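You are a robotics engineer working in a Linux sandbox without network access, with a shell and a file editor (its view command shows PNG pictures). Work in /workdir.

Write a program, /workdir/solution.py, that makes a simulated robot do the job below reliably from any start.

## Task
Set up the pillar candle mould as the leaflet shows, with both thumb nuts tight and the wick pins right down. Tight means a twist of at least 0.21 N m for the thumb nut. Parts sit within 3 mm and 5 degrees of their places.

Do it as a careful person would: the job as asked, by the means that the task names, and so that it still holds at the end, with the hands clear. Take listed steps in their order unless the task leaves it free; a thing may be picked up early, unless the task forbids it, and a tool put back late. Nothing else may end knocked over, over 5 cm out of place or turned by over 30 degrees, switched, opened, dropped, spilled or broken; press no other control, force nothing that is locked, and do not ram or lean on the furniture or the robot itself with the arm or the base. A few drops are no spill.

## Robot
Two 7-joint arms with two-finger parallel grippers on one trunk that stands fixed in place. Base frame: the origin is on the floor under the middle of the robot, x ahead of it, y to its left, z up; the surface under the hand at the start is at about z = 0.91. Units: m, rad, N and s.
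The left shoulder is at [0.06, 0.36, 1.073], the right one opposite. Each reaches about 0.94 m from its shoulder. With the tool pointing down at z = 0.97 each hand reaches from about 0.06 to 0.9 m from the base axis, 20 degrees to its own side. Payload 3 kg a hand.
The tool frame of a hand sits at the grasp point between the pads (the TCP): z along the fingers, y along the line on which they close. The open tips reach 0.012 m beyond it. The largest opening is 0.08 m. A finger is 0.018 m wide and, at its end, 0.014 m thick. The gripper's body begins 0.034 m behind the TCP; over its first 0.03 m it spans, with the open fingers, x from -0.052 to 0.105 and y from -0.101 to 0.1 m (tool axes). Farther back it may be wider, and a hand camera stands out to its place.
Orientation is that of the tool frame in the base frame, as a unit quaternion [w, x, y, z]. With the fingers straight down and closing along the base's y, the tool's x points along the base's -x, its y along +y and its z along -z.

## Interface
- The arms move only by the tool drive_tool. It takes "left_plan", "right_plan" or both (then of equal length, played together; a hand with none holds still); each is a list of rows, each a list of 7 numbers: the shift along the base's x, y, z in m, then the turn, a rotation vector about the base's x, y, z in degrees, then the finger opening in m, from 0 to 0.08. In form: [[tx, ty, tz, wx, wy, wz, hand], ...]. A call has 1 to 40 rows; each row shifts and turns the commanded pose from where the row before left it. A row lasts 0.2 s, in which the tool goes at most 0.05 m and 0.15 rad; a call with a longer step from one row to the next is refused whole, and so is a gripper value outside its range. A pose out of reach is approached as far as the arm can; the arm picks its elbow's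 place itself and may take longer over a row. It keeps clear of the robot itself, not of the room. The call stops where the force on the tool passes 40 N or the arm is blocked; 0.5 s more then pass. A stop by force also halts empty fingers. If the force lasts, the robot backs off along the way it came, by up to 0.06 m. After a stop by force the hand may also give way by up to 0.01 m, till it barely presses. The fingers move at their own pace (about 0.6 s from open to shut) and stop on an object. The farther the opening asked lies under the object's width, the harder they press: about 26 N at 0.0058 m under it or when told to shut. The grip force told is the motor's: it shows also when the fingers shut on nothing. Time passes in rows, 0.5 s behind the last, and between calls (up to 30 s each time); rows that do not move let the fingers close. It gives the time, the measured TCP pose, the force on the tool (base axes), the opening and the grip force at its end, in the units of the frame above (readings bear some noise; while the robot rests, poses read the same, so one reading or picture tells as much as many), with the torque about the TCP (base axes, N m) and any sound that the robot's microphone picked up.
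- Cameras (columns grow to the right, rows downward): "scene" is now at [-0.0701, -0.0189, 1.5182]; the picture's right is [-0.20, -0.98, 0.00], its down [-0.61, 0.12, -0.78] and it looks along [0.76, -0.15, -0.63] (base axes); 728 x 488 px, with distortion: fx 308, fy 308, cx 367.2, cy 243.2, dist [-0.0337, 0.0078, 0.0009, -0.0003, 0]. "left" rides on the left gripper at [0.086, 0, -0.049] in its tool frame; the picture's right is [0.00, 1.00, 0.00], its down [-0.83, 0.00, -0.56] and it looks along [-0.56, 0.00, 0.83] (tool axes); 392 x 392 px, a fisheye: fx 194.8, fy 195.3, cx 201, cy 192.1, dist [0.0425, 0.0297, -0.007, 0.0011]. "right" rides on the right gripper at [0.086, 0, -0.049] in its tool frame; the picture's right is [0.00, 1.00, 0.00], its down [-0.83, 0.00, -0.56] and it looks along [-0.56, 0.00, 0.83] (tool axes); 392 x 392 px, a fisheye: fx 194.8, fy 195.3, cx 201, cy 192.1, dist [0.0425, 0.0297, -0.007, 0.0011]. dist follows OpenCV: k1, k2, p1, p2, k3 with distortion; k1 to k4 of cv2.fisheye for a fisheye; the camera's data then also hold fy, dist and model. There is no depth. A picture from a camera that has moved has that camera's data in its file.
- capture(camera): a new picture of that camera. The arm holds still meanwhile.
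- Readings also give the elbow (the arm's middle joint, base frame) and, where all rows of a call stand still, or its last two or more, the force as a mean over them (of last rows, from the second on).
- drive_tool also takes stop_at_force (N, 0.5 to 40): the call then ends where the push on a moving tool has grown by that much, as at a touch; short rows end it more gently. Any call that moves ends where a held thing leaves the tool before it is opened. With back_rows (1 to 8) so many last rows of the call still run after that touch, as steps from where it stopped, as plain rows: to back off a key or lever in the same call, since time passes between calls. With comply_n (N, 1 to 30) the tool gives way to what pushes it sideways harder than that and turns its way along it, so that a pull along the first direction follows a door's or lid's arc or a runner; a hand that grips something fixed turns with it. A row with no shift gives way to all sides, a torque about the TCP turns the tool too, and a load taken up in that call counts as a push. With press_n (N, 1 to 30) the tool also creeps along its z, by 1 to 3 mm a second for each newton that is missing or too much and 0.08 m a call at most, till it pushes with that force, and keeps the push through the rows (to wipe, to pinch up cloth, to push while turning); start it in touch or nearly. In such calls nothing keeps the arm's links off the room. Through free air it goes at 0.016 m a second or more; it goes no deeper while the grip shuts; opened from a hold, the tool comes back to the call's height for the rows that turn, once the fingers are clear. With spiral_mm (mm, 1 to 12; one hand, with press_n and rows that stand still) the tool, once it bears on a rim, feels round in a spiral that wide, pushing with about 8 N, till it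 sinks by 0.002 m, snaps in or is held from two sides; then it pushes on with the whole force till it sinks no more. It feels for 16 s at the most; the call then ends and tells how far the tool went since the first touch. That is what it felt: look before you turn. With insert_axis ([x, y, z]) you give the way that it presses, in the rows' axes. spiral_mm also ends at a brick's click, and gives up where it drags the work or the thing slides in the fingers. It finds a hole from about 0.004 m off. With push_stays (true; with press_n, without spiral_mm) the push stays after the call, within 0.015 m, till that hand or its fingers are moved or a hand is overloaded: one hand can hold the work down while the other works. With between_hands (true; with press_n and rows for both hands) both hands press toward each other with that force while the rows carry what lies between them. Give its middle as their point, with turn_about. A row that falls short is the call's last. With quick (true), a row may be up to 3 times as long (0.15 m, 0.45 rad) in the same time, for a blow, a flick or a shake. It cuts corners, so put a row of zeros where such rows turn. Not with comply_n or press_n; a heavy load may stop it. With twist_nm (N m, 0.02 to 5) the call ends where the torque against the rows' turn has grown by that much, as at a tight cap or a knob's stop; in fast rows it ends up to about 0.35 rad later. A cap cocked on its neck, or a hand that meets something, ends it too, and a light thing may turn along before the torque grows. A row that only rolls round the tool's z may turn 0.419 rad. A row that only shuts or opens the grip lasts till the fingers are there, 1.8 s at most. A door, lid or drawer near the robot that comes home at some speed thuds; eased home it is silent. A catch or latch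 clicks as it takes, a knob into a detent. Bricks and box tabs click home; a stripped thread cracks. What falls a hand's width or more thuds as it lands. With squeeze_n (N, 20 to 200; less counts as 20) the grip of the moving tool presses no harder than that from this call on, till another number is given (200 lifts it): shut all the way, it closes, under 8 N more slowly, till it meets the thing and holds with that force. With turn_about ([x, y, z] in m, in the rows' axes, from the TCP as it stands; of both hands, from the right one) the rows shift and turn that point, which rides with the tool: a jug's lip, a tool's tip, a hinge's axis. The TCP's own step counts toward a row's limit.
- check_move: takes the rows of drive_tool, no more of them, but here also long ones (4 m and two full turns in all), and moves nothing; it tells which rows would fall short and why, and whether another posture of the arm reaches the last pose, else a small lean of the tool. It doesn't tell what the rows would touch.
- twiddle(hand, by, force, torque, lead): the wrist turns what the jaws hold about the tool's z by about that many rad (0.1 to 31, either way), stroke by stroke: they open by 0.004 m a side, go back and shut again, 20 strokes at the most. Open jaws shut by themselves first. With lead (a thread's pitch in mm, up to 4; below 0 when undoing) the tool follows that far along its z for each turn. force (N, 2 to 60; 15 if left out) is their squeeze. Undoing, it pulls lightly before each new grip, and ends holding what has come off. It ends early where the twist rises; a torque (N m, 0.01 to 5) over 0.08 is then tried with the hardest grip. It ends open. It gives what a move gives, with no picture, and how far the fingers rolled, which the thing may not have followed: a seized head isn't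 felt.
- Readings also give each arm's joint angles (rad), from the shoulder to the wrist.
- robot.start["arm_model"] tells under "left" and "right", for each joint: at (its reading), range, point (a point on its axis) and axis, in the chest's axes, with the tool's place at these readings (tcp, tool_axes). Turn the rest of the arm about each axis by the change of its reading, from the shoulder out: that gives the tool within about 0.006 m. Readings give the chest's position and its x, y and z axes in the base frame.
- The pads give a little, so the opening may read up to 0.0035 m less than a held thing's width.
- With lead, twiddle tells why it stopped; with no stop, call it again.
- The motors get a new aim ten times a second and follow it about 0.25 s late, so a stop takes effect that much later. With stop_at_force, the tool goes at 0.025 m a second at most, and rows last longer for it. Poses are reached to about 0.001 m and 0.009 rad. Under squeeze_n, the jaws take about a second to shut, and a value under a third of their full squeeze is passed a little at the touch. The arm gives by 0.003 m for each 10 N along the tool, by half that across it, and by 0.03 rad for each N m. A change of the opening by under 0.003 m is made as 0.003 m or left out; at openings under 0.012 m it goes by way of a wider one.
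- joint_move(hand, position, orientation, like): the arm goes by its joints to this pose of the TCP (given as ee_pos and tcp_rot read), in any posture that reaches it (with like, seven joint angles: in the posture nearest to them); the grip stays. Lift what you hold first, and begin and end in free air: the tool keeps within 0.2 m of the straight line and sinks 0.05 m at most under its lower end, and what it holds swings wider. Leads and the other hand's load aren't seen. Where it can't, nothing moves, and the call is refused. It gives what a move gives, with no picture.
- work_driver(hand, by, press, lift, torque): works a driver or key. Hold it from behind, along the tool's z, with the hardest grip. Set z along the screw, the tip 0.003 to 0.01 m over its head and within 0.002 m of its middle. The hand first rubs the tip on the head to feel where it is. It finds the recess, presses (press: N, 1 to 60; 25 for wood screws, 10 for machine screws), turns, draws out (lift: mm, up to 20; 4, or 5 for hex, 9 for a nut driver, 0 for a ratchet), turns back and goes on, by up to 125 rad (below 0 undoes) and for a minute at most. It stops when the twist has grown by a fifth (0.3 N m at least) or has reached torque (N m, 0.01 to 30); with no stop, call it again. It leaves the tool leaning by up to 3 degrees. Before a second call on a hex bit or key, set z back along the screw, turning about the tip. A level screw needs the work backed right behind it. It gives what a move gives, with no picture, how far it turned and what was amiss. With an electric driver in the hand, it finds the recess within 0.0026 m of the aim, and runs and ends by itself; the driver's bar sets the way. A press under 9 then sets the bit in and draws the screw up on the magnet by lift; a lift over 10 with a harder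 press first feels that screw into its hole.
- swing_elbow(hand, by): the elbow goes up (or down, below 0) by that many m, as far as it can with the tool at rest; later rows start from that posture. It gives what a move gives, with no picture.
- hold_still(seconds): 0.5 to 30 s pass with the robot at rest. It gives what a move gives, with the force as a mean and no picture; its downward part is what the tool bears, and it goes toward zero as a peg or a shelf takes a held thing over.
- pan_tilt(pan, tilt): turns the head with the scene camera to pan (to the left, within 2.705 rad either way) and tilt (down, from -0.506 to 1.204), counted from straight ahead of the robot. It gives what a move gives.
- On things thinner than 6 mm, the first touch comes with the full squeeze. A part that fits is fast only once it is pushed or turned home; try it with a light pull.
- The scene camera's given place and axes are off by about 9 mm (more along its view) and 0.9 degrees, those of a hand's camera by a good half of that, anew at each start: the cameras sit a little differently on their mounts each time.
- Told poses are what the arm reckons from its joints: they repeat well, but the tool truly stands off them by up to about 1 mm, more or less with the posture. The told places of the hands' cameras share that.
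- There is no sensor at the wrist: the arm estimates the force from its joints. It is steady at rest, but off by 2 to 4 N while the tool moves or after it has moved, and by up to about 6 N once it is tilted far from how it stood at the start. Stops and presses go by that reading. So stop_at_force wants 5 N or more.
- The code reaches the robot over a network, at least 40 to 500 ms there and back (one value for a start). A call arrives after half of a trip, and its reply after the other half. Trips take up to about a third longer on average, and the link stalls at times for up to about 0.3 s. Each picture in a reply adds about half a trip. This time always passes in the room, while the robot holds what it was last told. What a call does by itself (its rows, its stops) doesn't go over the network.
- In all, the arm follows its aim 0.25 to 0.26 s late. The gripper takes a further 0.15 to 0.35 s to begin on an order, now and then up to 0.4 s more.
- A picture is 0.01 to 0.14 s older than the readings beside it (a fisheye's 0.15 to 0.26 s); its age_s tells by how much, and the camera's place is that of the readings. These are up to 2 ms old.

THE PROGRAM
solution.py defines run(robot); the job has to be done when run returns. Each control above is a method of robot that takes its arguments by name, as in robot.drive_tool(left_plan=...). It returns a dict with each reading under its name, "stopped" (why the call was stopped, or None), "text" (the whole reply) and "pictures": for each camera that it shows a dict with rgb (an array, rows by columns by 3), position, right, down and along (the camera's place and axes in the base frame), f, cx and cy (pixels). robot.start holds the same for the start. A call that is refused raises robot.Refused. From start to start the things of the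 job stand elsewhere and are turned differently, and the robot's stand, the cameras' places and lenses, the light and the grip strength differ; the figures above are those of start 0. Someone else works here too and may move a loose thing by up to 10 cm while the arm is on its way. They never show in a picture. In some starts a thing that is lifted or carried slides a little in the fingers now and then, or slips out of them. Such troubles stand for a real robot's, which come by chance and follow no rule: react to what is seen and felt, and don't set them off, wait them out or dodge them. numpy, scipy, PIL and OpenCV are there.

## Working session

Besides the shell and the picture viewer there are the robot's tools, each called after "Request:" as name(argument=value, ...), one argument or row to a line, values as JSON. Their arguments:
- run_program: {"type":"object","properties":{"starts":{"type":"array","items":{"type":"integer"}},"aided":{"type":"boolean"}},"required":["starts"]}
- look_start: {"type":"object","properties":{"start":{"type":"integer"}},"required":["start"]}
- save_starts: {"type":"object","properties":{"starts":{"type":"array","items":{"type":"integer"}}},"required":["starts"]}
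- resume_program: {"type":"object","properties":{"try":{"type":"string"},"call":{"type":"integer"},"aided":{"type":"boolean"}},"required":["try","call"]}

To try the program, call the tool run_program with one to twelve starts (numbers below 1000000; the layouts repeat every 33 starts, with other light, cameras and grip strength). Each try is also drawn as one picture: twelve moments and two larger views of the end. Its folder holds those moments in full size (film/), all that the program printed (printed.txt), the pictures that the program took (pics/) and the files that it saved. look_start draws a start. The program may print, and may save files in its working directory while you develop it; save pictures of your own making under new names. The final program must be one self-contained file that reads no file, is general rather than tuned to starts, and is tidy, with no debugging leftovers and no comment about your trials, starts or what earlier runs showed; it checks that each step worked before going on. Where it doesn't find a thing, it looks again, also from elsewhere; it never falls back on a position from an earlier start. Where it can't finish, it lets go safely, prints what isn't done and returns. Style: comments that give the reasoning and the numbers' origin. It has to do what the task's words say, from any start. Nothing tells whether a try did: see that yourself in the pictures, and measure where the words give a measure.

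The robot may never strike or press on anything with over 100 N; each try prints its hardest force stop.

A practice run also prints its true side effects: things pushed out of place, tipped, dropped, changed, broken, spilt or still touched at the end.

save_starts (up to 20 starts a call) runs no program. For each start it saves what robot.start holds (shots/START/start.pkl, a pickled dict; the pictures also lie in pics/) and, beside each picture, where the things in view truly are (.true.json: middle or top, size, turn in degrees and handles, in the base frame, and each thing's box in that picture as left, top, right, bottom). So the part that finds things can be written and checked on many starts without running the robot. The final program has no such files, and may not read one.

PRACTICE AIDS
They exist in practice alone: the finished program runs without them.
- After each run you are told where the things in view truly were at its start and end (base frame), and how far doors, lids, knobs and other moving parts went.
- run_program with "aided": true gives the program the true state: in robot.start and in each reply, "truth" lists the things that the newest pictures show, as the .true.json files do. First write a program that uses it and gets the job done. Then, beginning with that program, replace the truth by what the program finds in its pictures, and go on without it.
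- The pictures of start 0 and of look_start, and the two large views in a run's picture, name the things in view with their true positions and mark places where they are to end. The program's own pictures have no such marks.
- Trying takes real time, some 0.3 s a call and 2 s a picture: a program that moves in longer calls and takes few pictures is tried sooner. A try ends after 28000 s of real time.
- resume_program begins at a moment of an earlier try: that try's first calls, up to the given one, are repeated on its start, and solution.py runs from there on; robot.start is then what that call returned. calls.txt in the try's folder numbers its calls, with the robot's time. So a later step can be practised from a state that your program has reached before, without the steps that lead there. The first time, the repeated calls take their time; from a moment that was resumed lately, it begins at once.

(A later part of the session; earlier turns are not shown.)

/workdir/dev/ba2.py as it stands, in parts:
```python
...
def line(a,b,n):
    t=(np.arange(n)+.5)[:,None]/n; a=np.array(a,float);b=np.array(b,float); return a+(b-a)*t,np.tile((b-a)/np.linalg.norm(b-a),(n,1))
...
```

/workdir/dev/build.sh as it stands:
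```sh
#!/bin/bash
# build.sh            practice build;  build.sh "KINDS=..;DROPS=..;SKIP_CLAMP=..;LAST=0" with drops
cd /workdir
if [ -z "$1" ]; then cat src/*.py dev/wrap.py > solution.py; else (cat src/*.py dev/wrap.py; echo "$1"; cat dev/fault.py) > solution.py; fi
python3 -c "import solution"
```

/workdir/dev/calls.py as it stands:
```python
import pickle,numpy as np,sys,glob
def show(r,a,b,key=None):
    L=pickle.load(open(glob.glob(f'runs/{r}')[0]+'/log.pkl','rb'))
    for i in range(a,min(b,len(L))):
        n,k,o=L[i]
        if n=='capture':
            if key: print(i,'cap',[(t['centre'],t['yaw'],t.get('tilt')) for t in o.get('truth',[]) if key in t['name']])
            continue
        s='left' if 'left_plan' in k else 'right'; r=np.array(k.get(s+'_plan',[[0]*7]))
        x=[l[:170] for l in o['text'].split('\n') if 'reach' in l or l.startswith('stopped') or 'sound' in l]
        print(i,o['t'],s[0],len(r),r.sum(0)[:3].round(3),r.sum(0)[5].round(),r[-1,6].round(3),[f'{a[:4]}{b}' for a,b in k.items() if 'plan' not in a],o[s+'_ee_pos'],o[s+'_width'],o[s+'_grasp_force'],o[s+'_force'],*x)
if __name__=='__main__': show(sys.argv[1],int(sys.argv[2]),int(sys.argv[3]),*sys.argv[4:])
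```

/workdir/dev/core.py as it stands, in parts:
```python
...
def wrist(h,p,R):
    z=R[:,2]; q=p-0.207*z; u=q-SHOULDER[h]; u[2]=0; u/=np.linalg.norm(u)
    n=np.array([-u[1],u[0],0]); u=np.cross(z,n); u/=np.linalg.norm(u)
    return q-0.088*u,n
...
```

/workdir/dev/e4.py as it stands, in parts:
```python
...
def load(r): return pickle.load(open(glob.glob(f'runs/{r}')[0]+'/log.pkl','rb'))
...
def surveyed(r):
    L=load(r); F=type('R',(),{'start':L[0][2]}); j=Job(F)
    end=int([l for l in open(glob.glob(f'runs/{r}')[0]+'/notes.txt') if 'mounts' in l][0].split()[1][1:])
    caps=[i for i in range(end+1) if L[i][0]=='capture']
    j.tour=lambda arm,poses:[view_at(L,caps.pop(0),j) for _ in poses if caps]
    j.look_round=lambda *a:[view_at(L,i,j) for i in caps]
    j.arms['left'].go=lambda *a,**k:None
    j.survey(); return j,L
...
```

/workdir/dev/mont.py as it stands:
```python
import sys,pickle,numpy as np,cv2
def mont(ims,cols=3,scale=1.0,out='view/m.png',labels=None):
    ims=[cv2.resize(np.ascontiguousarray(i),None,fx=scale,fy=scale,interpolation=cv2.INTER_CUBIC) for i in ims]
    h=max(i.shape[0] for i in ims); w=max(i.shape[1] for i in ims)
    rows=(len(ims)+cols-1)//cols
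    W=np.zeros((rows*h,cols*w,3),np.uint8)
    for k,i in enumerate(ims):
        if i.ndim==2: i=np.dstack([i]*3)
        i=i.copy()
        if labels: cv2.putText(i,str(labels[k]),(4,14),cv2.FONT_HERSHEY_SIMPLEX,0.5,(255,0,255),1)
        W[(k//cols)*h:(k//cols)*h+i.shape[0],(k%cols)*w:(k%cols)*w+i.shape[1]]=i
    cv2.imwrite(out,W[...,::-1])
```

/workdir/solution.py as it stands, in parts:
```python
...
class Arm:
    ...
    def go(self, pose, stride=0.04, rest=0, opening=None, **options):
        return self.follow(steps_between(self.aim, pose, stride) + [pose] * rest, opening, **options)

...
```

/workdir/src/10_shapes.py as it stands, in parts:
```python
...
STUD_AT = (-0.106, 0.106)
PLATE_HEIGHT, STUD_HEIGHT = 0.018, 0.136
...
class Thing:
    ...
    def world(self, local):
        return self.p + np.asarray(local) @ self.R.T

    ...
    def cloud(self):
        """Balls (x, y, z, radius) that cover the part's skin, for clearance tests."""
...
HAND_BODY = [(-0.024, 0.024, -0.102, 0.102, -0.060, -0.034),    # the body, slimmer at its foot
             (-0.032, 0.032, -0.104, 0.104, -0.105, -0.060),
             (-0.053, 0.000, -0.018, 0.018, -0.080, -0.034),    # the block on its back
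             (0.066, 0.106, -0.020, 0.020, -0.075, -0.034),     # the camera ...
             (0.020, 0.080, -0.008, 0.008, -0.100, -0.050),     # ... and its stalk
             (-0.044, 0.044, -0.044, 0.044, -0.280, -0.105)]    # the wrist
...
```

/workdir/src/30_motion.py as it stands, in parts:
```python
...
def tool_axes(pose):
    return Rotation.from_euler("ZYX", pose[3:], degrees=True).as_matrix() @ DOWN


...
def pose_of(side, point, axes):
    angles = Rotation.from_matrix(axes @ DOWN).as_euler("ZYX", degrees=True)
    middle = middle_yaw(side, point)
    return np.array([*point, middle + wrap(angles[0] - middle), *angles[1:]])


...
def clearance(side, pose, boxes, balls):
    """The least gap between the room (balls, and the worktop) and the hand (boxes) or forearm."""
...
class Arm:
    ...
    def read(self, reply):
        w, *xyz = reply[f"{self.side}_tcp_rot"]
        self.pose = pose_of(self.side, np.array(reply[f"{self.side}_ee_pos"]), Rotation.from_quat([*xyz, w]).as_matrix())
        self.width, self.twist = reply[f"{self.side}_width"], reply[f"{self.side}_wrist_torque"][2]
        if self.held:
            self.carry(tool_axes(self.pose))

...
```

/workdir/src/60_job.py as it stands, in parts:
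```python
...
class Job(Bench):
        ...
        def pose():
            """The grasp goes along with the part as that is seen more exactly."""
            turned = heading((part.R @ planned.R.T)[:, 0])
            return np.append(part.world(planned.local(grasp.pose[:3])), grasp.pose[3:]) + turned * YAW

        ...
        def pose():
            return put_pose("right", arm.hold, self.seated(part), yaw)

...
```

Request:
run_program(
  starts=[101,102,103,104],
  aided=true,
)

```text
start 101: the program ran to its end; ended at 561 s after 295 calls; force stops 0; side effects: none; picture: runs/027_start101/film.png
truly, at the start (base frame, m): mould plate middle [0.646, -0.159, 0.978], turned -73.0 degrees; red silicone cone middle [0.787, -0.258, 0.922], turned 56.0 degrees; narrow mould tube middle [0.767, -0.073, 0.95], turned -150.0 degrees; yellow silicone cone middle [0.83, 0.119, 0.922], turned -94.0 degrees; medium mould tube middle [0.655, 0.137, 0.95], turned 91.0 degrees; blue silicone cone middle [0.519, -0.016, 0.922], turned -9.0 degrees; wide mould tube middle [0.698, 0.028, 0.95], turned -10.0 degrees; clamp bar middle [0.512, -0.446, 0.916], turned 94.0 degrees; wick pin middle [0.678, -0.372, 0.977], turned 7.0 degrees; wick pin middle [0.684, -0.421, 0.977], turned 7.0 degrees; wick pin middle [0.689, -0.463, 0.977], turned 7.0 degrees; thumb nut middle [0.524, -0.288, 0.917], turned 15.0 degrees; thumb nut middle [0.577, -0.354, 0.917], turned -16.0 degrees; pin holder middle [0.684, -0.419, 0.932], turned -83.0 degrees
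truly, at the end (base frame, m): mould plate middle [0.646, -0.159, 0.978], turned -73.0 degrees; red silicone cone middle [0.627, -0.098, 0.934], turned -42.0 degrees; narrow mould tube middle [0.628, -0.098, 0.976], turned 52.0 degrees; yellow silicone cone middle [0.646, -0.159, 0.934], turned -8.0 degrees; medium mould tube middle [0.647, -0.159, 0.976], turned -6.0 degrees; blue silicone cone middle [0.665, -0.221, 0.934], turned -26.0 degrees; wide mould tube middle [0.666, -0.22, 0.976], turned -52.0 degrees; clamp bar middle [0.512, -0.446, 0.916], turned 94.0 degrees; wick pin middle [0.678, -0.372, 0.977], turned 7.0 degrees; wick pin middle [0.684, -0.421, 0.977], turned 7.0 degrees; wick pin middle [0.689, -0.463, 0.977], turned 7.0 degrees; thumb nut middle [0.524, -0.288, 0.917], turned 15.0 degrees; thumb nut middle [0.577, -0.354, 0.917], turned -16.0 degrees; pin holder middle [0.684, -0.419, 0.932], turned -83.0 degrees
truly, parts that move: sink unit cupboard door turns from 0 (shut) to 94 (open) degrees: 0 at the start, 0 to 0 on the way, 0 at the end
Trying again: the narrow cone slipped out of the fingers.
Trying again: the medium tube slipped out of the fingers.
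Trying again: the wide tube slipped out of the fingers.
Stopping: practice over.
Not done: bar, nut, nut, pin, pin, pin, tightening the nuts

start 102: the program ran to its end; ended at 1000 s after 496 calls; force stops 1, the hardest at 40 N; side effects: none; picture: runs/027_start102/film.png
truly, at the start (base frame, m): mould plate middle [0.649, -0.193, 0.978], turned -91.0 degrees; red silicone cone middle [0.8, 0.037, 0.922], turned -22.0 degrees; narrow mould tube middle [0.875, -0.007, 0.95], turned 170.0 degrees; yellow silicone cone middle [0.558, 0.135, 0.922], turned 21.0 degrees; medium mould tube middle [0.654, -0.02, 0.95], turned -176.0 degrees; blue silicone cone middle [0.549, 0.0, 0.922], turned 153.0 degrees; wide mould tube middle [0.75, -0.194, 0.95], turned -152.0 degrees; clamp bar middle [0.54, -0.202, 0.916], turned 77.0 degrees; wick pin middle [0.727, -0.363, 0.977], turned 17.0 degrees; wick pin middle [0.742, -0.41, 0.977], turned 17.0 degrees; wick pin middle [0.755, -0.451, 0.977], turned 17.0 degrees; thumb nut middle [0.612, -0.399, 0.917], turned 37.0 degrees; thumb nut middle [0.595, -0.52, 0.917], turned -143.0 degrees; pin holder middle [0.742, -0.409, 0.932], turned -73.0 degrees
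truly, at the end (base frame, m): mould plate middle [0.703, -0.152, 0.978], turned -57.0 degrees; red silicone cone middle [0.668, -0.098, 0.934], turned 121.0 degrees; narrow mould tube middle [0.667, -0.098, 0.976], turned -160.0 degrees; yellow silicone cone middle [0.703, -0.151, 0.934], turned -131.0 degrees; medium mould tube middle [0.703, -0.151, 0.976], turned -146.0 degrees; blue silicone cone middle [0.738, -0.205, 0.934], turned -117.0 degrees; wide mould tube middle [0.738, -0.206, 0.976], turned 5.0 degrees; clamp bar middle [0.54, -0.202, 0.916], turned 77.0 degrees; wick pin middle [0.727, -0.363, 0.977], turned 17.0 degrees; wick pin middle [0.742, -0.41, 0.977], turned 17.0 degrees; wick pin middle [0.755, -0.451, 0.977], turned 17.0 degrees; thumb nut middle [0.612, -0.399, 0.917], turned 37.0 degrees; thumb nut middle [0.595, -0.52, 0.917], turned -143.0 degrees
truly, parts that move: sink unit cupboard door turns from 0 (shut) to 94 (open) degrees: 0 at the start, 0 to 0 on the way, 0 at the end
Trying again: the medium cone slipped out of the fingers.
Trying again: the plate is not where it was.
Trying again: the plate is not where it was.
Trying again: the plate is not where it was.
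Trying again: the wide cone slipped out of the fingers.
Trying again: the wide tube slipped out of the fingers.
Stopping: practice over.
Not done: bar, nut, nut, pin, pin, pin, tightening the nuts

start 103: the program ran to its end; ended at 641 s after 334 calls; force stops 0; side effects: none; picture: runs/027_start103/film.png
truly, at the start (base frame, m): mould plate middle [0.702, -0.189, 0.978], turned 121.0 degrees; red silicone cone middle [0.666, 0.046, 0.922], turned 126.0 degrees; narrow mould tube middle [0.849, 0.094, 0.95], turned 164.0 degrees; yellow silicone cone middle [0.751, 0.056, 0.922], turned 142.0 degrees; medium mould tube middle [0.536, 0.169, 0.95], turned -44.0 degrees; blue silicone cone middle [0.528, 0.004, 0.922], turned 159.0 degrees; wide mould tube middle [0.668, 0.133, 0.95], turned -170.0 degrees; clamp bar middle [0.52, -0.219, 0.916], turned -87.0 degrees; wick pin middle [0.629, -0.361, 0.977], turned 0.0 degrees; wick pin middle [0.629, -0.411, 0.977], turned 0.0 degrees; wick pin middle [0.63, -0.453, 0.977], turned 0.0 degrees; thumb nut middle [0.566, -0.417, 0.917], turned 4.0 degrees; thumb nut middle [0.554, -0.506, 0.917], turned 163.0 degrees; pin holder middle [0.629, -0.409, 0.932], turned -90.0 degrees
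truly, at the end (base frame, m): mould plate middle [0.702, -0.189, 0.978], turned 121.0 degrees; red silicone cone middle [0.734, -0.245, 0.934], turned -99.0 degrees; narrow mould tube middle [0.734, -0.245, 0.976], turned 31.0 degrees; yellow silicone cone middle [0.701, -0.189, 0.934], turned 42.0 degrees; medium mould tube middle [0.701, -0.189, 0.976], turned -66.0 degrees; blue silicone cone middle [0.67, -0.134, 0.934], turned 49.0 degrees; wide mould tube middle [0.668, 0.133, 0.95], turned -170.0 degrees; clamp bar middle [0.52, -0.219, 0.916], turned -87.0 degrees; wick pin middle [0.629, -0.361, 0.977], turned 0.0 degrees; wick pin middle [0.629, -0.411, 0.977], turned 0.0 degrees; wick pin middle [0.63, -0.453, 0.977], turned 0.0 degrees; thumb nut middle [0.566, -0.417, 0.917], turned 4.0 degrees; thumb nut middle [0.554, -0.506, 0.917], turned 163.0 degrees; pin holder middle [0.629, -0.409, 0.932], turned -90.0 degrees
truly, parts that move: sink unit cupboard door turns from 0 (shut) to 94 (open) degrees: 0 at the start, 0 to 0 on the way, 0 at the end
Trying again: the wide cone slipped out of the fingers.
Trying again: the narrow tube slipped out of the fingers.
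Trying again: the medium tube slipped out of the fingers.
Stopping: practice over.
Not done: wide tube, bar, nut, nut, pin, pin, pin, tightening the nuts

start 104: the program ran to its end; ended at 575 s after 291 calls; force stops 0; side effects: none; picture: runs/027_start104/film.png
truly, at the start (base frame, m): mould plate middle [0.691, -0.153, 0.978], turned 90.0 degrees; red silicone cone middle [0.762, 0.054, 0.922], turned -12.0 degrees; narrow mould tube middle [0.598, 0.104, 0.95], turned -140.0 degrees; yellow silicone cone middle [0.841, 0.078, 0.922], turned 81.0 degrees; medium mould tube middle [0.784, -0.101, 0.95], turned 65.0 degrees; blue silicone cone middle [0.578, 0.012, 0.922], turned 64.0 degrees; wide mould tube middle [0.737, 0.129, 0.95], turned -85.0 degrees; clamp bar middle [0.531, -0.192, 0.916], turned -83.0 degrees; wick pin middle [0.701, -0.391, 0.977], turned -17.0 degrees; wick pin middle [0.687, -0.439, 0.977], turned -17.0 degrees; wick pin middle [0.674, -0.479, 0.977], turned -17.0 degrees; thumb nut middle [0.668, -0.321, 0.917], turned 32.0 degrees; thumb nut middle [0.561, -0.466, 0.917], turned -111.0 degrees; pin holder middle [0.687, -0.437, 0.932], turned -107.0 degrees
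truly, at the end (base frame, m): mould plate middle [0.691, -0.153, 0.978], turned 90.0 degrees; red silicone cone middle [0.691, -0.217, 0.934], turned 46.0 degrees; narrow mould tube middle [0.691, -0.217, 0.976], turned -169.0 degrees; yellow silicone cone middle [0.691, -0.153, 0.934], turned 63.0 degrees; medium mould tube middle [0.592, -0.385, 0.95], turned -37.0 degrees; blue silicone cone middle [0.691, -0.089, 0.934], turned 113.0 degrees; wide mould tube middle [0.737, 0.129, 0.95], turned -85.0 degrees; clamp bar middle [0.531, -0.192, 0.916], turned -83.0 degrees; wick pin middle [0.701, -0.391, 0.977], turned -17.0 degrees; wick pin middle [0.687, -0.439, 0.977], turned -17.0 degrees; wick pin middle [0.674, -0.479, 0.977], turned -17.0 degrees; thumb nut middle [0.668, -0.321, 0.917], turned 32.0 degrees; thumb nut middle [0.561, -0.466, 0.917], turned -111.0 degrees; pin holder middle [0.687, -0.437, 0.932], turned -107.0 degrees
truly, parts that move: sink unit cupboard door turns from 0 (shut) to 94 (open) degrees: 0 at the start, 0 to 0 on the way, 0 at the end
Trying again: the narrow cone slipped out of the fingers.
Trying again: the wide cone slipped out of the fingers.
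Trying again: the narrow tube slipped out of the fingers.
Stopping: practice over.
Not done: medium tube, wide tube, bar, nut, nut, pin, pin, pin, tightening the nuts
```

```bash
cd /workdir; for s in 101 102 103 104; do echo == $s; sed -n '/DROP/,$p' runs/027_start$s/notes.txt | grep -v " stack \[\|sight\|hold\|held\| stop \|PLACED\|grip" | cut -c1-135; done
```

```text
== 101
  84.4 #39 DROP narrow cone 12 22 [0.6287,-0.0986,1.0644]
  84.4 #39 MISHAP the narrow cone slipped out of the fingers
 105.8 #48 find stack 0.8712 [-0.1054,0.1804,0.] -0.02663
 105.8 #48 identify narrow cone 0.00/0t0 0.00/0t0 0.00/0t0 0.00/0t90
 105.8 #48 identify narrow cone 1.00/153t23* 1.00/153t18 1.00/151t23 1.00/151t23
 105.8 #48 seat? narrow cone 0.9697 99 [0.355,-0.2489,0.] 0.85
 135.6 #57 identify narrow cone 0.00/275t90 0.00/259t90 0.00/239t90 0.00/234t90
 135.6 #57 identify narrow cone 0.98/179t24* 0.96/179t24 0.96/172t30 0.96/180t24
 135.6 #57 seat? narrow cone 0.8723 141 [0.6479,-0.2979,0.] 0.8277
 135.6 #57 closer narrow cone 0.8723 141 [0.6269,-0.0984,0.9294] 0
 135.6 #57 FERRY medium cone left [0.8293,0.1179,0.9306,-186.4657,10.,0.] 0.01 to [0.56,0.096,0.91] 0 -100.8
 178.6 #75 set down medium cone [0.56,0.096,0.91] 0 0.0001997
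 223.8 #103 insert medium cone [0.,0.] short -0.0976 [-0.0387,0.3514]
 259.8 #127 insert wide cone [0.,0.] short -0.1007 [0.235,-0.2386]
 302.7 #154 insert narrow tube [0.,0.] short 0.0002588 [0.3567,-0.2975]
 333.2 #172 DROP medium tube 2 7 [0.6484,0.1308,1.1389]
 333.2 #172 MISHAP the medium tube slipped out of the fingers
 348.5 #180 find stack 0.8272 [-0.232,-0.5203,0.] 0.1016
 348.5 #180 identify medium tube 0.85/327t0* 0.11/305t90 0.09/172t90 0.02/262t0
 375.4 #191 identify medium tube 0.67/515t0* 0.11/467t90 0.08/372t90 0.08/386t90
 375.4 #191 closer medium tube 0.6777 515 [0.6567,0.1349,0.95] 0
 416.0 #215 insert medium tube [0.,0.] short -0.2005 [0.0349,0.5493]
 442.2 #233 DROP wide tube 2 7 [0.689,0.0222,1.1404]
 442.2 #233 MISHAP the wide tube slipped out of the fingers
 458.7 #241 find stack 0.8136 [-0.2534,-0.7992,0.] 0.3936
 458.7 #241 identify wide tube 0.16/68t90 0.09/201t90 0.03/236t0 0.01/268t0
 458.7 #241 identify wide tube 0.16/207t75 0.12/192t121
 458.7 #241 seat? wide tube 0.4839 31 [1.9602,2.3136,0.] 0.5
 490.0 #255 find stack 0.781 [-0.1247,0.117,0.] -0.1455
 490.0 #255 identify wide tube 0.94/665t0* 0.18/634t90 0.02/334t0 0.02/382t90
 513.8 #266 identify wide tube 0.77/500t0* 0.06/482t90 0.06/397t0 0.06/431t90
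 513.8 #266 closer wide tube 0.774 500 [0.6983,0.0259,0.95] 0
 552.3 #290 insert wide tube [0.,0.] short 0.2002 [0.1973,-0.4583]
 555.9 #293 GIVE UP practice over
== 102
 147.0 #70 DROP medium cone 3 18 [0.6282,-0.1207,1.0905]
 147.0 #70 MISHAP the medium cone slipped out of the fingers
 166.1 #78 find stack 0.8362 [0.2654,0.3229,0.] -0.1243
 166.1 #78 identify medium cone 0.94/154t0* 0.63/163t180 0.28/223t90 0.21/211t90
 194.7 #89 identify medium cone 0.97/223t0* 0.34/219t180 0.25/315t90 0.15/306t90
 194.7 #89 closer medium cone 0.9641 223 [0.6032,-0.0239,0.9174] 0
 235.6 #112 insert medium cone [0.,0.] short 8.8 [0.6684,-0.6865]
 238.2 #115 MISHAP the plate is not where it was
 249.5 #119 set down medium cone [0.6015,-0.0248,0.91] 0 -9.987e-05
 272.3 #131 find stack 0.3558 [10.2284,10.1111,0.] 0.9124
 272.3 #131 find stack 0.8904 [24.1226,11.2856,0.] 13
 314.0 #153 insert medium cone [0.,0.] short 9.8 [1.2607,-1.1626]
 316.4 #156 MISHAP the plate is not where it was
 327.8 #160 set down medium cone [0.6018,-0.0242,0.91] 0 1.257e-07
 350.6 #172 find stack 0.8941 [10.121,7.6171,0.] 5.915
 389.6 #194 insert medium cone [0.,0.] short 7.1 [-0.6715,0.0939]
 392.1 #197 MISHAP the plate is not where it was
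 402.8 #201 set down medium cone [0.602,-0.024,0.91] 0 0.0079
 425.5 #213 find stack 0.2053 [2.8513,3.8166,0.] -2.478
 425.5 #213 find stack 0.8761 [21.2134,22.3218,0.] 15.13
 425.5 #213 gone wide tube 0.03922 102
 425.5 #213 gone medium tube 0.284 243
 425.5 #213 identify medium tube 0.92/181t0* 0.86/268t0* 0.52/182t0 0.47/183t90 0.40/171t90
 456.6 #224 identify medium tube 0.69/459t0* 0.10/401t90 0.07/370t90 0.06/390t90
 456.6 #224 closer medium tube 0.6885 459 [0.6543,-0.0046,0.95] 0
 485.4 #236 identify wide tube 0.71/479t0* 0.12/459t90 0.07/356t90 0.07/275t90
 485.4 #236 closer wide tube 0.7119 479 [0.7976,-0.1671,0.95] 0
 485.4 #236 FERRY medium tube right [0.6543,-0.0046,0.9804,43.8789,10.,0.] 0.01 to [0.624,0.08,0.91] 0 82.96
 521.5 #253 set down medium tube [0.624,0.08,0.91] 0 6.069e-07
 525.5 #256 FERRY medium cone right [0.6048,-0.0268,0.9306,108.4458,10.,0.] 0.004572 to [0.528,0.112,0.91] 0 106.2
 557.1 #273 set down medium cone [0.528,0.112,0.91] 0 -0.0002015
 601.6 #300 insert medium cone [0.,0.] short -0.1008 [0.6111,-0.3848]
 638.1 #319 DROP wide cone 17 23 [0.7385,-0.2048,0.9694]
 638.1 #319 MISHAP the wide cone slipped out of the fingers
 655.8 #328 find stack 0.8615 [0.062,0.3144,0.] 0.05894
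 655.8 #328 identify wide cone 0.00/181t0 0.00/179t90 0.00/166t90 0.00/148t90
 655.8 #328 identify wide cone 0.99/151t20* 1.00/126t9 0.99/147t20 0.99/144t8
 655.8 #328 seat? wide cone 0.947 132 [-0.0638,0.4742,0.] 0.8434
 687.9 #337 identify wide cone 0.00/287t90 0.00/276t90 0.00/269t90 0.00/265t90
 687.9 #337 identify wide cone 0.95/197t13* 0.95/197t13 0.95/190t12 0.95/189t12
 687.9 #337 seat? wide cone 0.8994 169 [-0.2904,0.3914,0.] 0.8043
 687.9 #337 closer wide cone 0.8994 169 [0.7389,-0.2046,0.9294] 0
 687.9 #337 FERRY narrow tube left [0.8758,-0.005,0.982,-205.1068,35.,0.] 0.01 to [0.544,0.016,0.91] 0 -76.4
 730.0 #352 set down narrow tube [0.544,0.016,0.91] 0 4.113e-07
 779.6 #380 insert narrow tube [0.,0.] short 0.1004 [0.1669,0.4802]
 824.3 #407 insert medium tube [0.,0.] short -0.7998 [-0.2619,0.5818]
 851.8 #425 DROP wide tube 2 7 [0.7925,-0.1672,1.1401]
 851.8 #425 MISHAP the wide tube slipped out of the fingers
 868.6 #433 find stack 0.7156 [-0.4383,0.0799,0.] 0.3274
 868.6 #433 identify wide tube 0.82/304t90* 0.41/320t0 0.35/107t90 0.12/309t0
 898.6 #445 identify wide tube 0.79/470t90* 0.26/499t0 0.12/428t90 0.09/412t0
 898.6 #445 closer wide tube 0.7979 470 [0.7632,-0.0788,0.9379] 90
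 898.6 #445 FERRY wide tube left [0.7709,-0.055,0.9379,-97.7812,-30.,0.] 0.004349 to [0.624,-0.304,0.91] 7.237e-15 -194.7
 939.6 #463 set down wide tube [0.624,-0.304,0.91] 7.237e-15 0.007983
 990.0 #491 insert wide tube [0.,0.] short 0.001109 [-0.5706,0.1701]
 993.6 #494 GIVE UP practice over
== 103
 161.6 #92 DROP wide cone 2 7 [0.5269,0.0065,1.09]
 161.6 #92 MISHAP the wide cone slipped out of the fingers
 179.1 #100 find stack 0.9173 [-0.4002,0.6097,0.] 0.1053
 179.1 #100 identify wide cone 1.00/189t0* 0.61/196t180 0.21/262t90 0.21/257t90
 211.7 #112 identify wide cone 1.00/324t0* 0.28/304t180 0.08/376t90 0.07/378t90
 211.7 #112 closer wide cone 1 324 [0.525,0.0053,0.9174] 0
 251.1 #135 insert wide cone [0.,0.] short -0.0004976 [0.5002,-0.0123]
 254.4 #138 FERRY narrow tube left [0.8487,0.0974,0.9814,-195.4186,20.,0.] 0.01 to [0.624,0.032,0.91] 0 -75.18
 283.3 #154 DROP narrow tube 2 7 [0.8429,0.0976,1.1462]
 283.3 #154 MISHAP the narrow tube slipped out of the fingers
 304.2 #162 find stack 0.8051 [1.2112,-0.4132,0.] 0.07005
 304.2 #162 identify narrow tube 0.77/264t90* 0.45/29t90 0.48/21t0 0.26/275t0
 334.9 #174 identify narrow tube 0.63/479t90 0.18/485t0 0.16/443t0 0.13/385t90
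 334.9 #174 identify narrow tube 0.41/115t26 0.28/116t117 0.26/179t58 0.25/214t119
 334.9 #174 seat? narrow tube 0.2 6 [-13.7936,-18.8972,0.] 0.5
 334.9 #174 closer narrow tube 0.6388 479 [0.8032,0.1085,0.9305] 90
 334.9 #174 FERRY medium tube left [0.5338,0.1682,0.9804,-67.039,10.,0.] 0.01 to [0.592,0.048,0.91] 0 -75.39
 362.9 #189 DROP medium tube 2 7 [0.5332,0.1693,1.1378]
 362.9 #189 MISHAP the medium tube slipped out of the fingers
 380.4 #197 find stack 0.4632 [6.1852,9.8625,0.] 7.256
 380.4 #197 find stack 0.7972 [-1.1103,0.6264,0.] -0.2927
 380.4 #197 identify medium tube 0.71/313t0* 0.37/94t0 0.24/141t90 0.16/290t90
 413.4 #209 identify medium tube 0.82/494t0* 0.13/456t90 0.08/381t90 0.04/412t90
 413.4 #209 closer medium tube 0.8239 494 [0.5337,0.1695,0.95] 0
 413.4 #209 FERRY narrow tube left [0.7789,0.1172,0.9305,-196.6209,20.,0.] 0.006345 to [0.6344,0.038,0.9927] 162.5 30
 457.3 #228 set down narrow tube [0.6344,0.038,0.9927] 162.5 -0.0008391
 478.6 #239 find stack 0.8742 [-0.0769,-0.6778,0.] 0.3702
 478.6 #239 identify narrow tube 0.22/127t90 0.13/123t90 0.08/149t0 0.09/112t0
 478.6 #239 identify narrow tube 0.24/139t27 0.24/113t144 0.24/113t128 0.24/114t36
 478.6 #239 seat? narrow tube 0.1121 107 [-0.271,24.4281,0.] 0.5
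 514.7 #254 find stack 0.9057 [-0.2558,0.7718,0.] -0.1662
 514.7 #254 identify narrow tube 0.73/569t0* 0.16/214t0 0.15/251t90 0.12/194t90
 538.9 #265 identify narrow tube 0.74/461t0* 0.12/412t90 0.06/416t90 0.08/225t90
 538.9 #265 closer narrow tube 0.7462 461 [0.6167,0.0313,0.95] 0
 572.6 #286 insert narrow tube [0.,0.] short -0.2017 [0.4062,-0.5224]
 611.2 #312 insert medium tube [0.,0.] short 9.399 [0.099,0.083]
 620.9 #320 insert medium tube [0.,0.] short 9.599 [0.079,-0.4449]
 632.3 #329 insert medium tube [0.6166,1.9026] short -0.1007 [1.3237,2.1433]
 635.8 #332 GIVE UP practice over
== 104
  82.6 #42 DROP narrow cone 4 25 [0.7187,-0.0865,1.0867]
  82.6 #42 MISHAP the narrow cone slipped out of the fingers
 101.2 #50 find stack 0.9004 [0.0126,0.1086,0.] -0.01734
 101.2 #50 identify narrow cone 0.44/170t90 0.34/79t0 0.25/188t90 0.06/142t180
 101.2 #50 identify narrow cone 1.00/168t35* 0.99/171t33 0.99/169t0 0.99/169t0
 101.2 #50 seat? narrow cone 0 78 [0.,0.,0.] 0.85
 132.8 #61 identify narrow cone 0.20/133t0 0.18/248t90 0.06/247t90 0.06/185t180
 132.8 #61 identify narrow cone 1.00/247t1* 1.00/247t1 1.00/246t1 1.00/246t1
 132.8 #61 seat? narrow cone 0 33 [0.,0.,0.] 0.846
 132.8 #61 closer narrow cone 0.965 257 [0.724,-0.0514,0.9355] 0.5642
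 132.8 #61 FERRY medium tube right [0.7841,-0.101,0.9804,128.6792,10.,0.] 0.01 to [0.592,-0.384,0.91] 0 26.42
 173.2 #78 set down medium tube [0.592,-0.384,0.91] 0 1.164e-07
 176.8 #81 FERRY narrow cone right [0.724,-0.0514,0.9497,-50.0748,20.,0.] 0.008856 to [0.528,0.144,0.91] 0 92.33
 208.6 #98 set down narrow cone [0.528,0.144,0.91] 0 2.348e-05
 246.7 #125 insert narrow cone [0.,0.] short -0.09987 [-0.4592,0.1905]
 250.0 #128 FERRY medium cone left [0.8412,0.0775,0.9306,-188.88,10.,0.] 0.01 to [0.672,0.064,0.91] 0 -82.81
 283.4 #143 set down medium cone [0.672,0.064,0.91] 0 -9.912e-05
 330.7 #171 insert medium cone [0.,0.] short 0.09689 [-0.1585,0.085]
 359.8 #190 DROP wide cone 14 31 [0.6692,-0.0712,1.0886]
 359.8 #190 MISHAP the wide cone slipped out of the fingers
 379.5 #198 find stack 0.852 [-0.1027,-0.8051,0.] -0.002769
 379.5 #198 identify wide cone 0.42/246t90 0.35/164t180 0.31/102t0 0.18/255t90
 379.5 #198 identify wide cone 1.00/215t2* 1.00/214t2 0.99/207t25 0.99/224t1
 379.5 #198 seat? wide cone 0 142 [0.,0.,0.] 0.8453
 411.4 #209 identify wide cone 0.17/314t90 0.14/159t0 0.08/306t90 0.07/222t180
 411.4 #209 identify wide cone 0.99/261t1* 0.99/260t1 0.99/260t1 0.99/260t1
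 411.4 #209 seat? wide cone 0 173 [0.,0.,0.] 0.8423
 411.4 #209 closer wide cone 0.9801 251 [0.6561,-0.0585,0.9357] 0.6374
 411.4 #209 FERRY wide cone right [0.6561,-0.0585,0.9499,147.8281,20.,0.] 0.009364 to [0.544,0.016,0.91] 0 86.65
 447.9 #225 set down wide cone [0.544,0.016,0.91] 0 0.0004231
 487.7 #252 insert wide cone [0.,0.] short -0.09952 [-0.0048,0.7311]
 518.7 #271 DROP narrow tube 12 18 [0.6913,-0.2168,1.0349]
 518.7 #271 MISHAP the narrow tube slipped out of the fingers
 537.4 #280 find stack 0.8032 [-0.075,0.079,0.] -0.02111
 537.4 #280 identify narrow tube 0.50/56t90 0.28/36t90 0.20/14t90 0.05/75t0
 537.4 #280 identify narrow tube 0.95/353t0*
 537.4 #280 seat? narrow tube 0.9405 353 [-0.0875,-0.2068,0.] 0.799
 564.8 #289 identify narrow tube 0.11/306t0 0.07/299t90 0.06/268t90 0.05/349t0
 564.8 #289 identify narrow tube 0.91/478t180* 0.91/478t0 0.91/478t0 0.91/478t180
 564.8 #289 seat? narrow tube 0.9156 474 [-0.2107,-0.0416,0.] 0.76
 564.8 #289 closer narrow tube 0.9135 474 [0.6908,-0.2173,0.976] 0
 564.8 #289 GIVE UP practice over
```

```bash
cd /workdir; sed -n '/#89 closer/,/#119/p' runs/027_start102/notes.txt | cut -c1-150; python3 dev/calls.py 027_start102 101 117 "o" | cut -c1-330 | grep -v cap; python3 - <<'E'
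import pickle,numpy as np,sys
exec(open('dev/mont.py').read())
L=pickle.load(open('runs/027_start102/log.pkl','rb'))
c=[i for i in range(92,117) if L[i][0]=='capture']
for i in c: print(i,[(t['name'][:9],t['centre'],t.get('tilt')) for t in L[i][2].get('truth',[]) if any(s in t['name'] for s in('yellow','plate','wide'))])
mont([L[i][2]['pictures'][L[i][1]['camera']]['rgb'] for i in c],3,1.0,labels=c)
E
```

```text
 194.7 #89 closer medium cone 0.9641 223 [0.6032,-0.0239,0.9174] 0
 205.6 #92 sight medium cone [-0.8028,-0.2307] 0.875 56
 209.7 #95 sight medium cone [-0.3196,-0.0984] 0.8868 53
 218.1 #100 grip medium cone right 0.004759 [156.7494,30.,0.] 0.049
 218.1 #101 hold [-11.2969,0.0797,18.9994] 0.8776 49
 226.1 #105 held medium cone [0.2605,0.1007,0.] 0.7969 64 0.049
 226.1 #105 stack [-0.5959,0.2371] 0.2933 0.9309 222
 228.3 #106 stop stopped in row 4 (right hand): the force on the tool changed 
 228.3 #107 stack [0.2238,-0.0412] 0.005158 0.9081 209
 235.6 #112 stop stopped in row 1 (right hand): the force on the tool changed 
 235.6 #112 insert medium cone [0.,0.] short 8.8 [0.6684,-0.6865]
 238.2 #115 stack [-0.8772,1.9072] 1.324 0.2079 202
 238.2 #115 stack [1.4829,9.334] 3.318 0.2747 182
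 238.2 #115 MISHAP the plate is not where it was
 249.5 #119 stop stopped in row 9 (right hand): the force on the tool changed 
92 [('mould pla', [0.649, -0.193, 0.978], 0), ('yellow si', [0.603, -0.024, 0.922], 0), ('wide moul', [0.75, -0.194, 0.95], 0)]
95 [('mould pla', [0.649, -0.193, 0.978], 0), ('yellow si', [0.603, -0.024, 0.922], 0), ('wide moul', [0.75, -0.194, 0.95], 0)]
101 [('mould pla', [0.649, -0.193, 0.978], 0), ('yellow si', [0.603, -0.025, 0.922], 0), ('wide moul', [0.75, -0.194, 0.95], 0)]
105 [('mould pla', [0.649, -0.193, 0.978], 0), ('yellow si', [0.651, -0.192, 0.958], 0), ('wide moul', [0.75, -0.194, 0.95], 0)]
107 [('mould pla', [0.649, -0.193, 0.978], 0), ('yellow si', [0.651, -0.192, 0.95], 1), ('wide moul', [0.75, -0.194, 0.95], 0)]
115 [('mould pla', [0.673, -0.182, 0.978], 0), ('yellow si', [0.649, -0.193, 0.944], 0), ('wide moul', [0.75, -0.194, 0.95], 0)]Traceback (most recent call last):
  File "/workdir/dev/calls.py", line 12, in <module>
    if __name__=='__main__': show(sys.argv[1],int(sys.argv[2]),int(sys.argv[3]),*sys.argv[4:])
                             ~~~~^^^^^^^^^^^^^^^^^^^^^^^^^^^^^^^^^^^^^^^^^^^^^^^^^^^^^^^^^^^^^
  File "/workdir/dev/calls.py", line 7, in show
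    if key: print(i,'cap',[(t['centre'],t['yaw'],t.get('tilt')) for t in o.get('truth',[]) if key in t['name']])
                                        ~^^^^^^^
KeyError: 'yaw'
```

View /workdir/view/m.png

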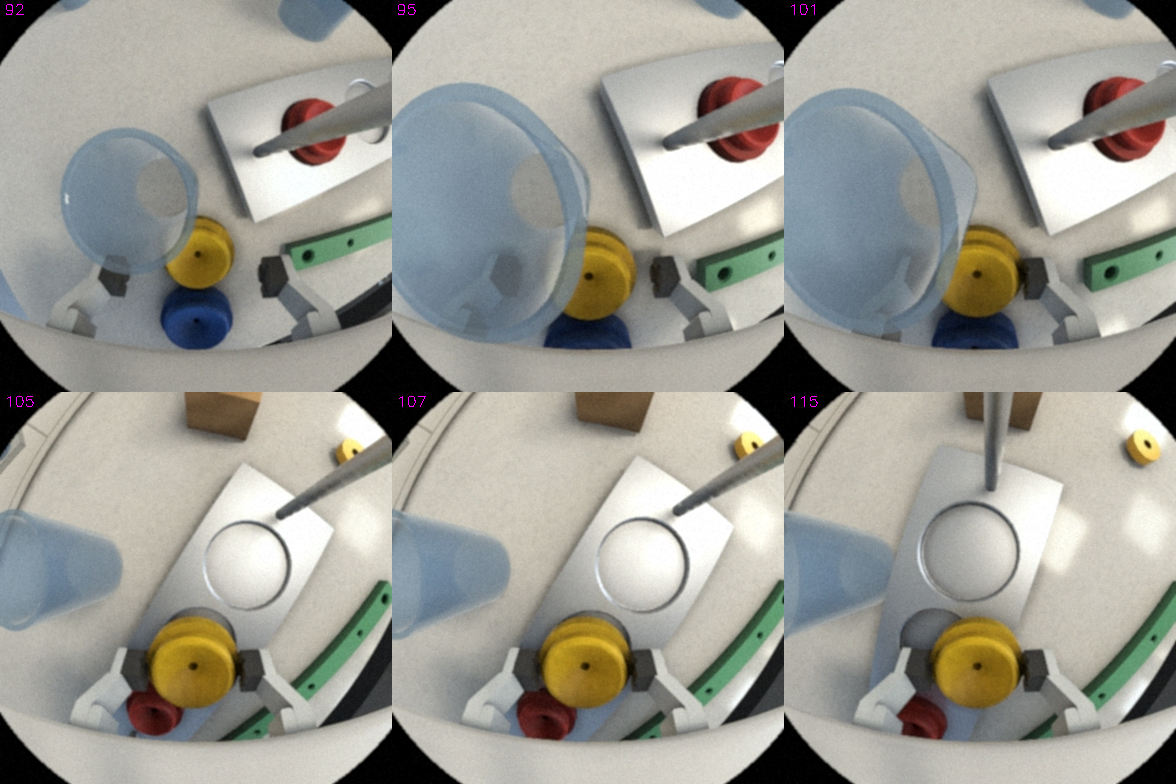

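```bash
cd /workdir; export OMP_NUM_THREADS=1; sed -i "s/t\['yaw'\],t.get('tilt')/t.get('yaw'),t.get('tilt')/" dev/calls.py; python3 dev/calls.py 027_start102 103 116 | cut -c1-200; cat > dev/d2.py <<'E'
import sys; sys.argv=sys.argv[:1]
exec(open('dev/e4.py').read())
j,L=surveyed('027_start102')
def at(i):
    o=L[i][2]; w,*xyz=o['right_tcp_rot']; return np.array(o['right_ee_pos']),Rotation.from_quat([*xyz,w]).as_matrix(),o
for i in (104,106,108,111,112):
    p,A,o=at(i); pose=pose_of('right',p,A)
    for x in STUD_AT[:1]:
        top=j.plate.world([x,0,STUD_HEIGHT]); print(i,pose.round(3),((top-p)@A).round(4),A.T@Z,clearance('right',pose,HAND_BODY,j.plate.cloud()),o['right_force'],o['right_wrist_torque'])
E
python3 dev/d2.py; ls runs/027_start102/film
```

```text
103 222.3 r 8 [0.   0.   0.15] 0.0 0.0 [] [0.6021, -0.0248, 1.1018] 0.049 18.1 [-0.9, -0.9, -1.2]
104 226.1 r 15 [ 0.048 -0.167 -0.134] -36.0 0.0 [] [0.6503, -0.1913, 0.9678] 0.049 18.0 [-1.0, 1.2, -1.3]
106 228.3 r 7 [-0.001  0.    -0.016] 0.0 0.0 ['stop8'] [0.6511, -0.1918, 0.9598] 0.049 17.5 [0.0, -0.4, 0.2] stopped in row 4 (right hand): the force on the tool changed by as much as was asked; the c
108 230.3 r 3 [-0.002 -0.001 -0.007] 0.0 0.0 [] [0.6484, -0.194, 0.9547] 0.049 17.6 [2.2, -4.3, 3.9]
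109 231.7 r 3 [ 0.     0.001 -0.002] 0.0 0.0 [] [0.6494, -0.1939, 0.9548] 0.049 17.6 [0.6, -7.8, 6.8]
110 233.2 r 3 [-0.001  0.001 -0.002] 0.0 0.0 [] [0.6492, -0.1921, 0.9533] 0.049 17.7 [1.5, -1.0, 1.9]
111 234.6 r 3 [-0. -0. -0.] 0.0 0.0 [] [0.649, -0.1931, 0.9528] 0.049 17.2 [1.2, -7.5, 8.7]
112 235.6 r 7 [ 0.     0.    -0.009] 0.0 0.0 ['stop6'] [0.6493, -0.1935, 0.9529] 0.049 17.4 [0.0, 1.0, -1.4] stopped in row 1 (right hand): the force on the tool changed by as much as was asked; the c
113 236.8 r 1 [0.    0.    0.002] 0.0 0.0 [] [0.6497, -0.1938, 0.9551] 0.049 17.5 [-0.1, 1.3, -1.9]
114 238.2 r 3 [-0.001  0.001 -0.001] -0.0 0.0 ['stop8'] [0.6488, -0.1932, 0.9546] 0.049 17.8 [-0.1, 1.4, -0.8]
104 [  0.65   -0.191   0.968 121.335  29.705   0.336] [-0.0383 -0.0541 -0.1122] [ 0.4955  0.0051 -0.8686] 0.005157127006403146 [-1.0, 1.2, -1.3] [-0.17, -0.14, 0.22]
106 [  0.651  -0.192   0.96  120.594  29.042  -0.301] [-0.0371 -0.0538 -0.1189] [ 0.4854 -0.0046 -0.8743] 0.005775403900696908 [0.0, -0.4, 0.2] [0.18, 0.04, 0.01]
108 [  0.648  -0.194   0.955 120.339  28.558  -0.498] [-0.0363 -0.0573 -0.1232] [ 0.478  -0.0076 -0.8783] 0.008529076312202618 [2.2, -4.3, 3.9] [0.82, 0.24, -0.46]
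111 [  0.649  -0.193   0.953 121.058  30.235   0.501] [-0.0307 -0.0553 -0.1263] [ 0.5036  0.0076 -0.8639] 0.005627097914904485 [1.2, -7.5, 8.7] [1.76, -0.06, -0.38]
112 [  0.649  -0.194   0.953 121.387  30.823   0.934] [-0.0296 -0.0548 -0.127 ] [ 0.5124  0.014  -0.8586] 0.005270388076650806 [0.0, 1.0, -1.4] [-0.18, -0.11, -0.2]
00_0s.png
01_26s.png
02_86s.png
03_119s.png
04_153s.png
05_230s.png
06_300s.png
07_425s.png
08_529s.png
09_656s.png
10_906s.png
11_1000s.png
```

View /workdir/runs/027_start102/film/05_230s.png

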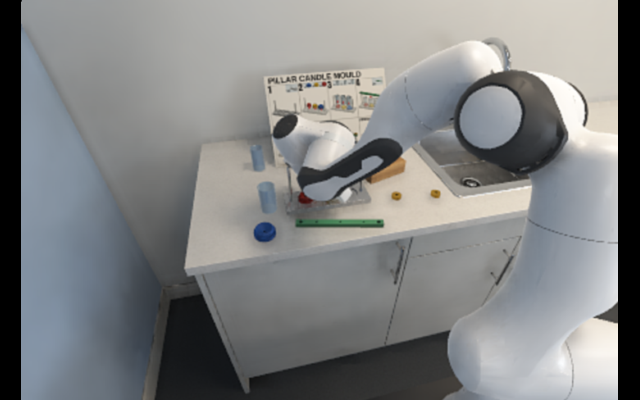

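```bash
cd /workdir; cat src/*.py > solution.py; cat >> solution.py <<'E'

def note(*a): pass
def run(robot):
    import pickle
    arm = Arm(robot, 'right'); out = []
    arm.go(np.array([0.45, -0.25, 1.30, 45, 0, 0.]), rest=2)
    arm.go(np.array([0.33, -0.15, 1.36, 45, 0, 0.]), rest=2)
    robot.pan_tilt(pan=-0.3, tilt=0.15)
    for yaw in (-90, -45, 0, 45, 90, 135, 180, 215):
        arm.go(np.array([0.33, -0.15, 1.36, yaw, 0, 0.]), rest=3)
        out.append((arm.pose, robot.capture(camera='scene')['pictures']['scene']))
    pickle.dump(out, open('wrist.pkl', 'wb'))
E
```

```text
(no output)
```

Request:
run_program(
  starts=[0],
  aided=true,
)

```text
start 0: the program ran to its end; ended at 31 s after 19 calls; force stops 0; side effects: none; picture: runs/028_start0/film.png
truly, at the start (base frame, m): mould plate middle [0.707, -0.177, 0.978], turned -96.0 degrees; red silicone cone middle [0.725, 0.17, 0.922], turned 115.0 degrees; narrow mould tube middle [0.634, 0.141, 0.95], turned 48.0 degrees; yellow silicone cone middle [0.754, 0.007, 0.922], turned 139.0 degrees; medium mould tube middle [0.842, 0.121, 0.95], turned 163.0 degrees; blue silicone cone middle [0.509, -0.082, 0.922], turned -25.0 degrees; wide mould tube middle [0.629, 0.037, 0.95], turned 69.0 degrees; clamp bar middle [0.499, -0.267, 0.916], turned -90.0 degrees; wick pin middle [0.715, -0.397, 0.977], turned 14.0 degrees; wick pin middle [0.727, -0.445, 0.977], turned 14.0 degrees; wick pin middle [0.737, -0.486, 0.977], turned 14.0 degrees; thumb nut middle [0.605, -0.255, 0.917], turned 113.0 degrees; thumb nut middle [0.578, -0.441, 0.917], turned 129.0 degrees; pin holder middle [0.726, -0.443, 0.932], turned -76.0 degrees
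truly, at the end (base frame, m): mould plate middle [0.707, -0.177, 0.978], turned -96.0 degrees; red silicone cone middle [0.725, 0.17, 0.922], turned 115.0 degrees; narrow mould tube middle [0.634, 0.141, 0.95], turned 48.0 degrees; yellow silicone cone middle [0.754, 0.007, 0.922], turned 139.0 degrees; medium mould tube middle [0.842, 0.121, 0.95], turned 163.0 degrees; blue silicone cone middle [0.509, -0.082, 0.922], turned -25.0 degrees; wide mould tube middle [0.629, 0.037, 0.95], turned 69.0 degrees; clamp bar middle [0.499, -0.267, 0.916], turned -90.0 degrees; wick pin middle [0.715, -0.397, 0.977], turned 14.0 degrees; wick pin middle [0.727, -0.445, 0.977], turned 14.0 degrees; wick pin middle [0.737, -0.486, 0.977], turned 14.0 degrees; thumb nut middle [0.605, -0.255, 0.917], turned 113.0 degrees; thumb nut middle [0.578, -0.441, 0.917], turned 129.0 degrees
```

```bash
cd /workdir; export OMP_NUM_THREADS=1; dev/build.sh; cat > dev/d4.py <<'E'
import sys; sys.argv=sys.argv[:1]
exec(open('dev/e4.py').read())
O=pickle.load(open('runs/028_start0/wrist.pkl','rb')); ims=[]
for pose,p in O:
    A=np.array([p['right'],p['down'],p['along']]); K=np.array([[p['f'],0,p['cx']],[0,p['fy'],p['cy']],[0,0,1]])
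    def proj(P): return cv2.projectPoints((np.array(P)-p['position'])@A.T,np.zeros(3),np.zeros(3),K,np.array(p['dist'],float))[0][:,0]
    S=2; im=cv2.resize(p['rgb'],None,fx=S,fy=S,interpolation=cv2.INTER_CUBIC); T=tool_axes(pose)
    for b in HAND_BODY:
        c=np.stack(np.meshgrid(b[0:2],b[2:4],b[4:6],indexing='ij'),-1).reshape(-1,3); q=(proj(pose[:3]+c@T.T)*S).astype(int)
        for i in range(8):
            for k in (1,2,4):
                if not i&k: cv2.line(im,tuple(q[i]),tuple(q[i|k]),(255,0,255),1)
    c=(proj([pose[:3]+0.11*Z])[0]*S).astype(int); ims.append(im[max(c[1]-190,0):c[1]+190,c[0]-190:c[0]+190])
mont(ims,4,1.0,labels=[round(p[3]) for p,_ in O])
E
python3 dev/d4.py
```

```text
(no output)
```

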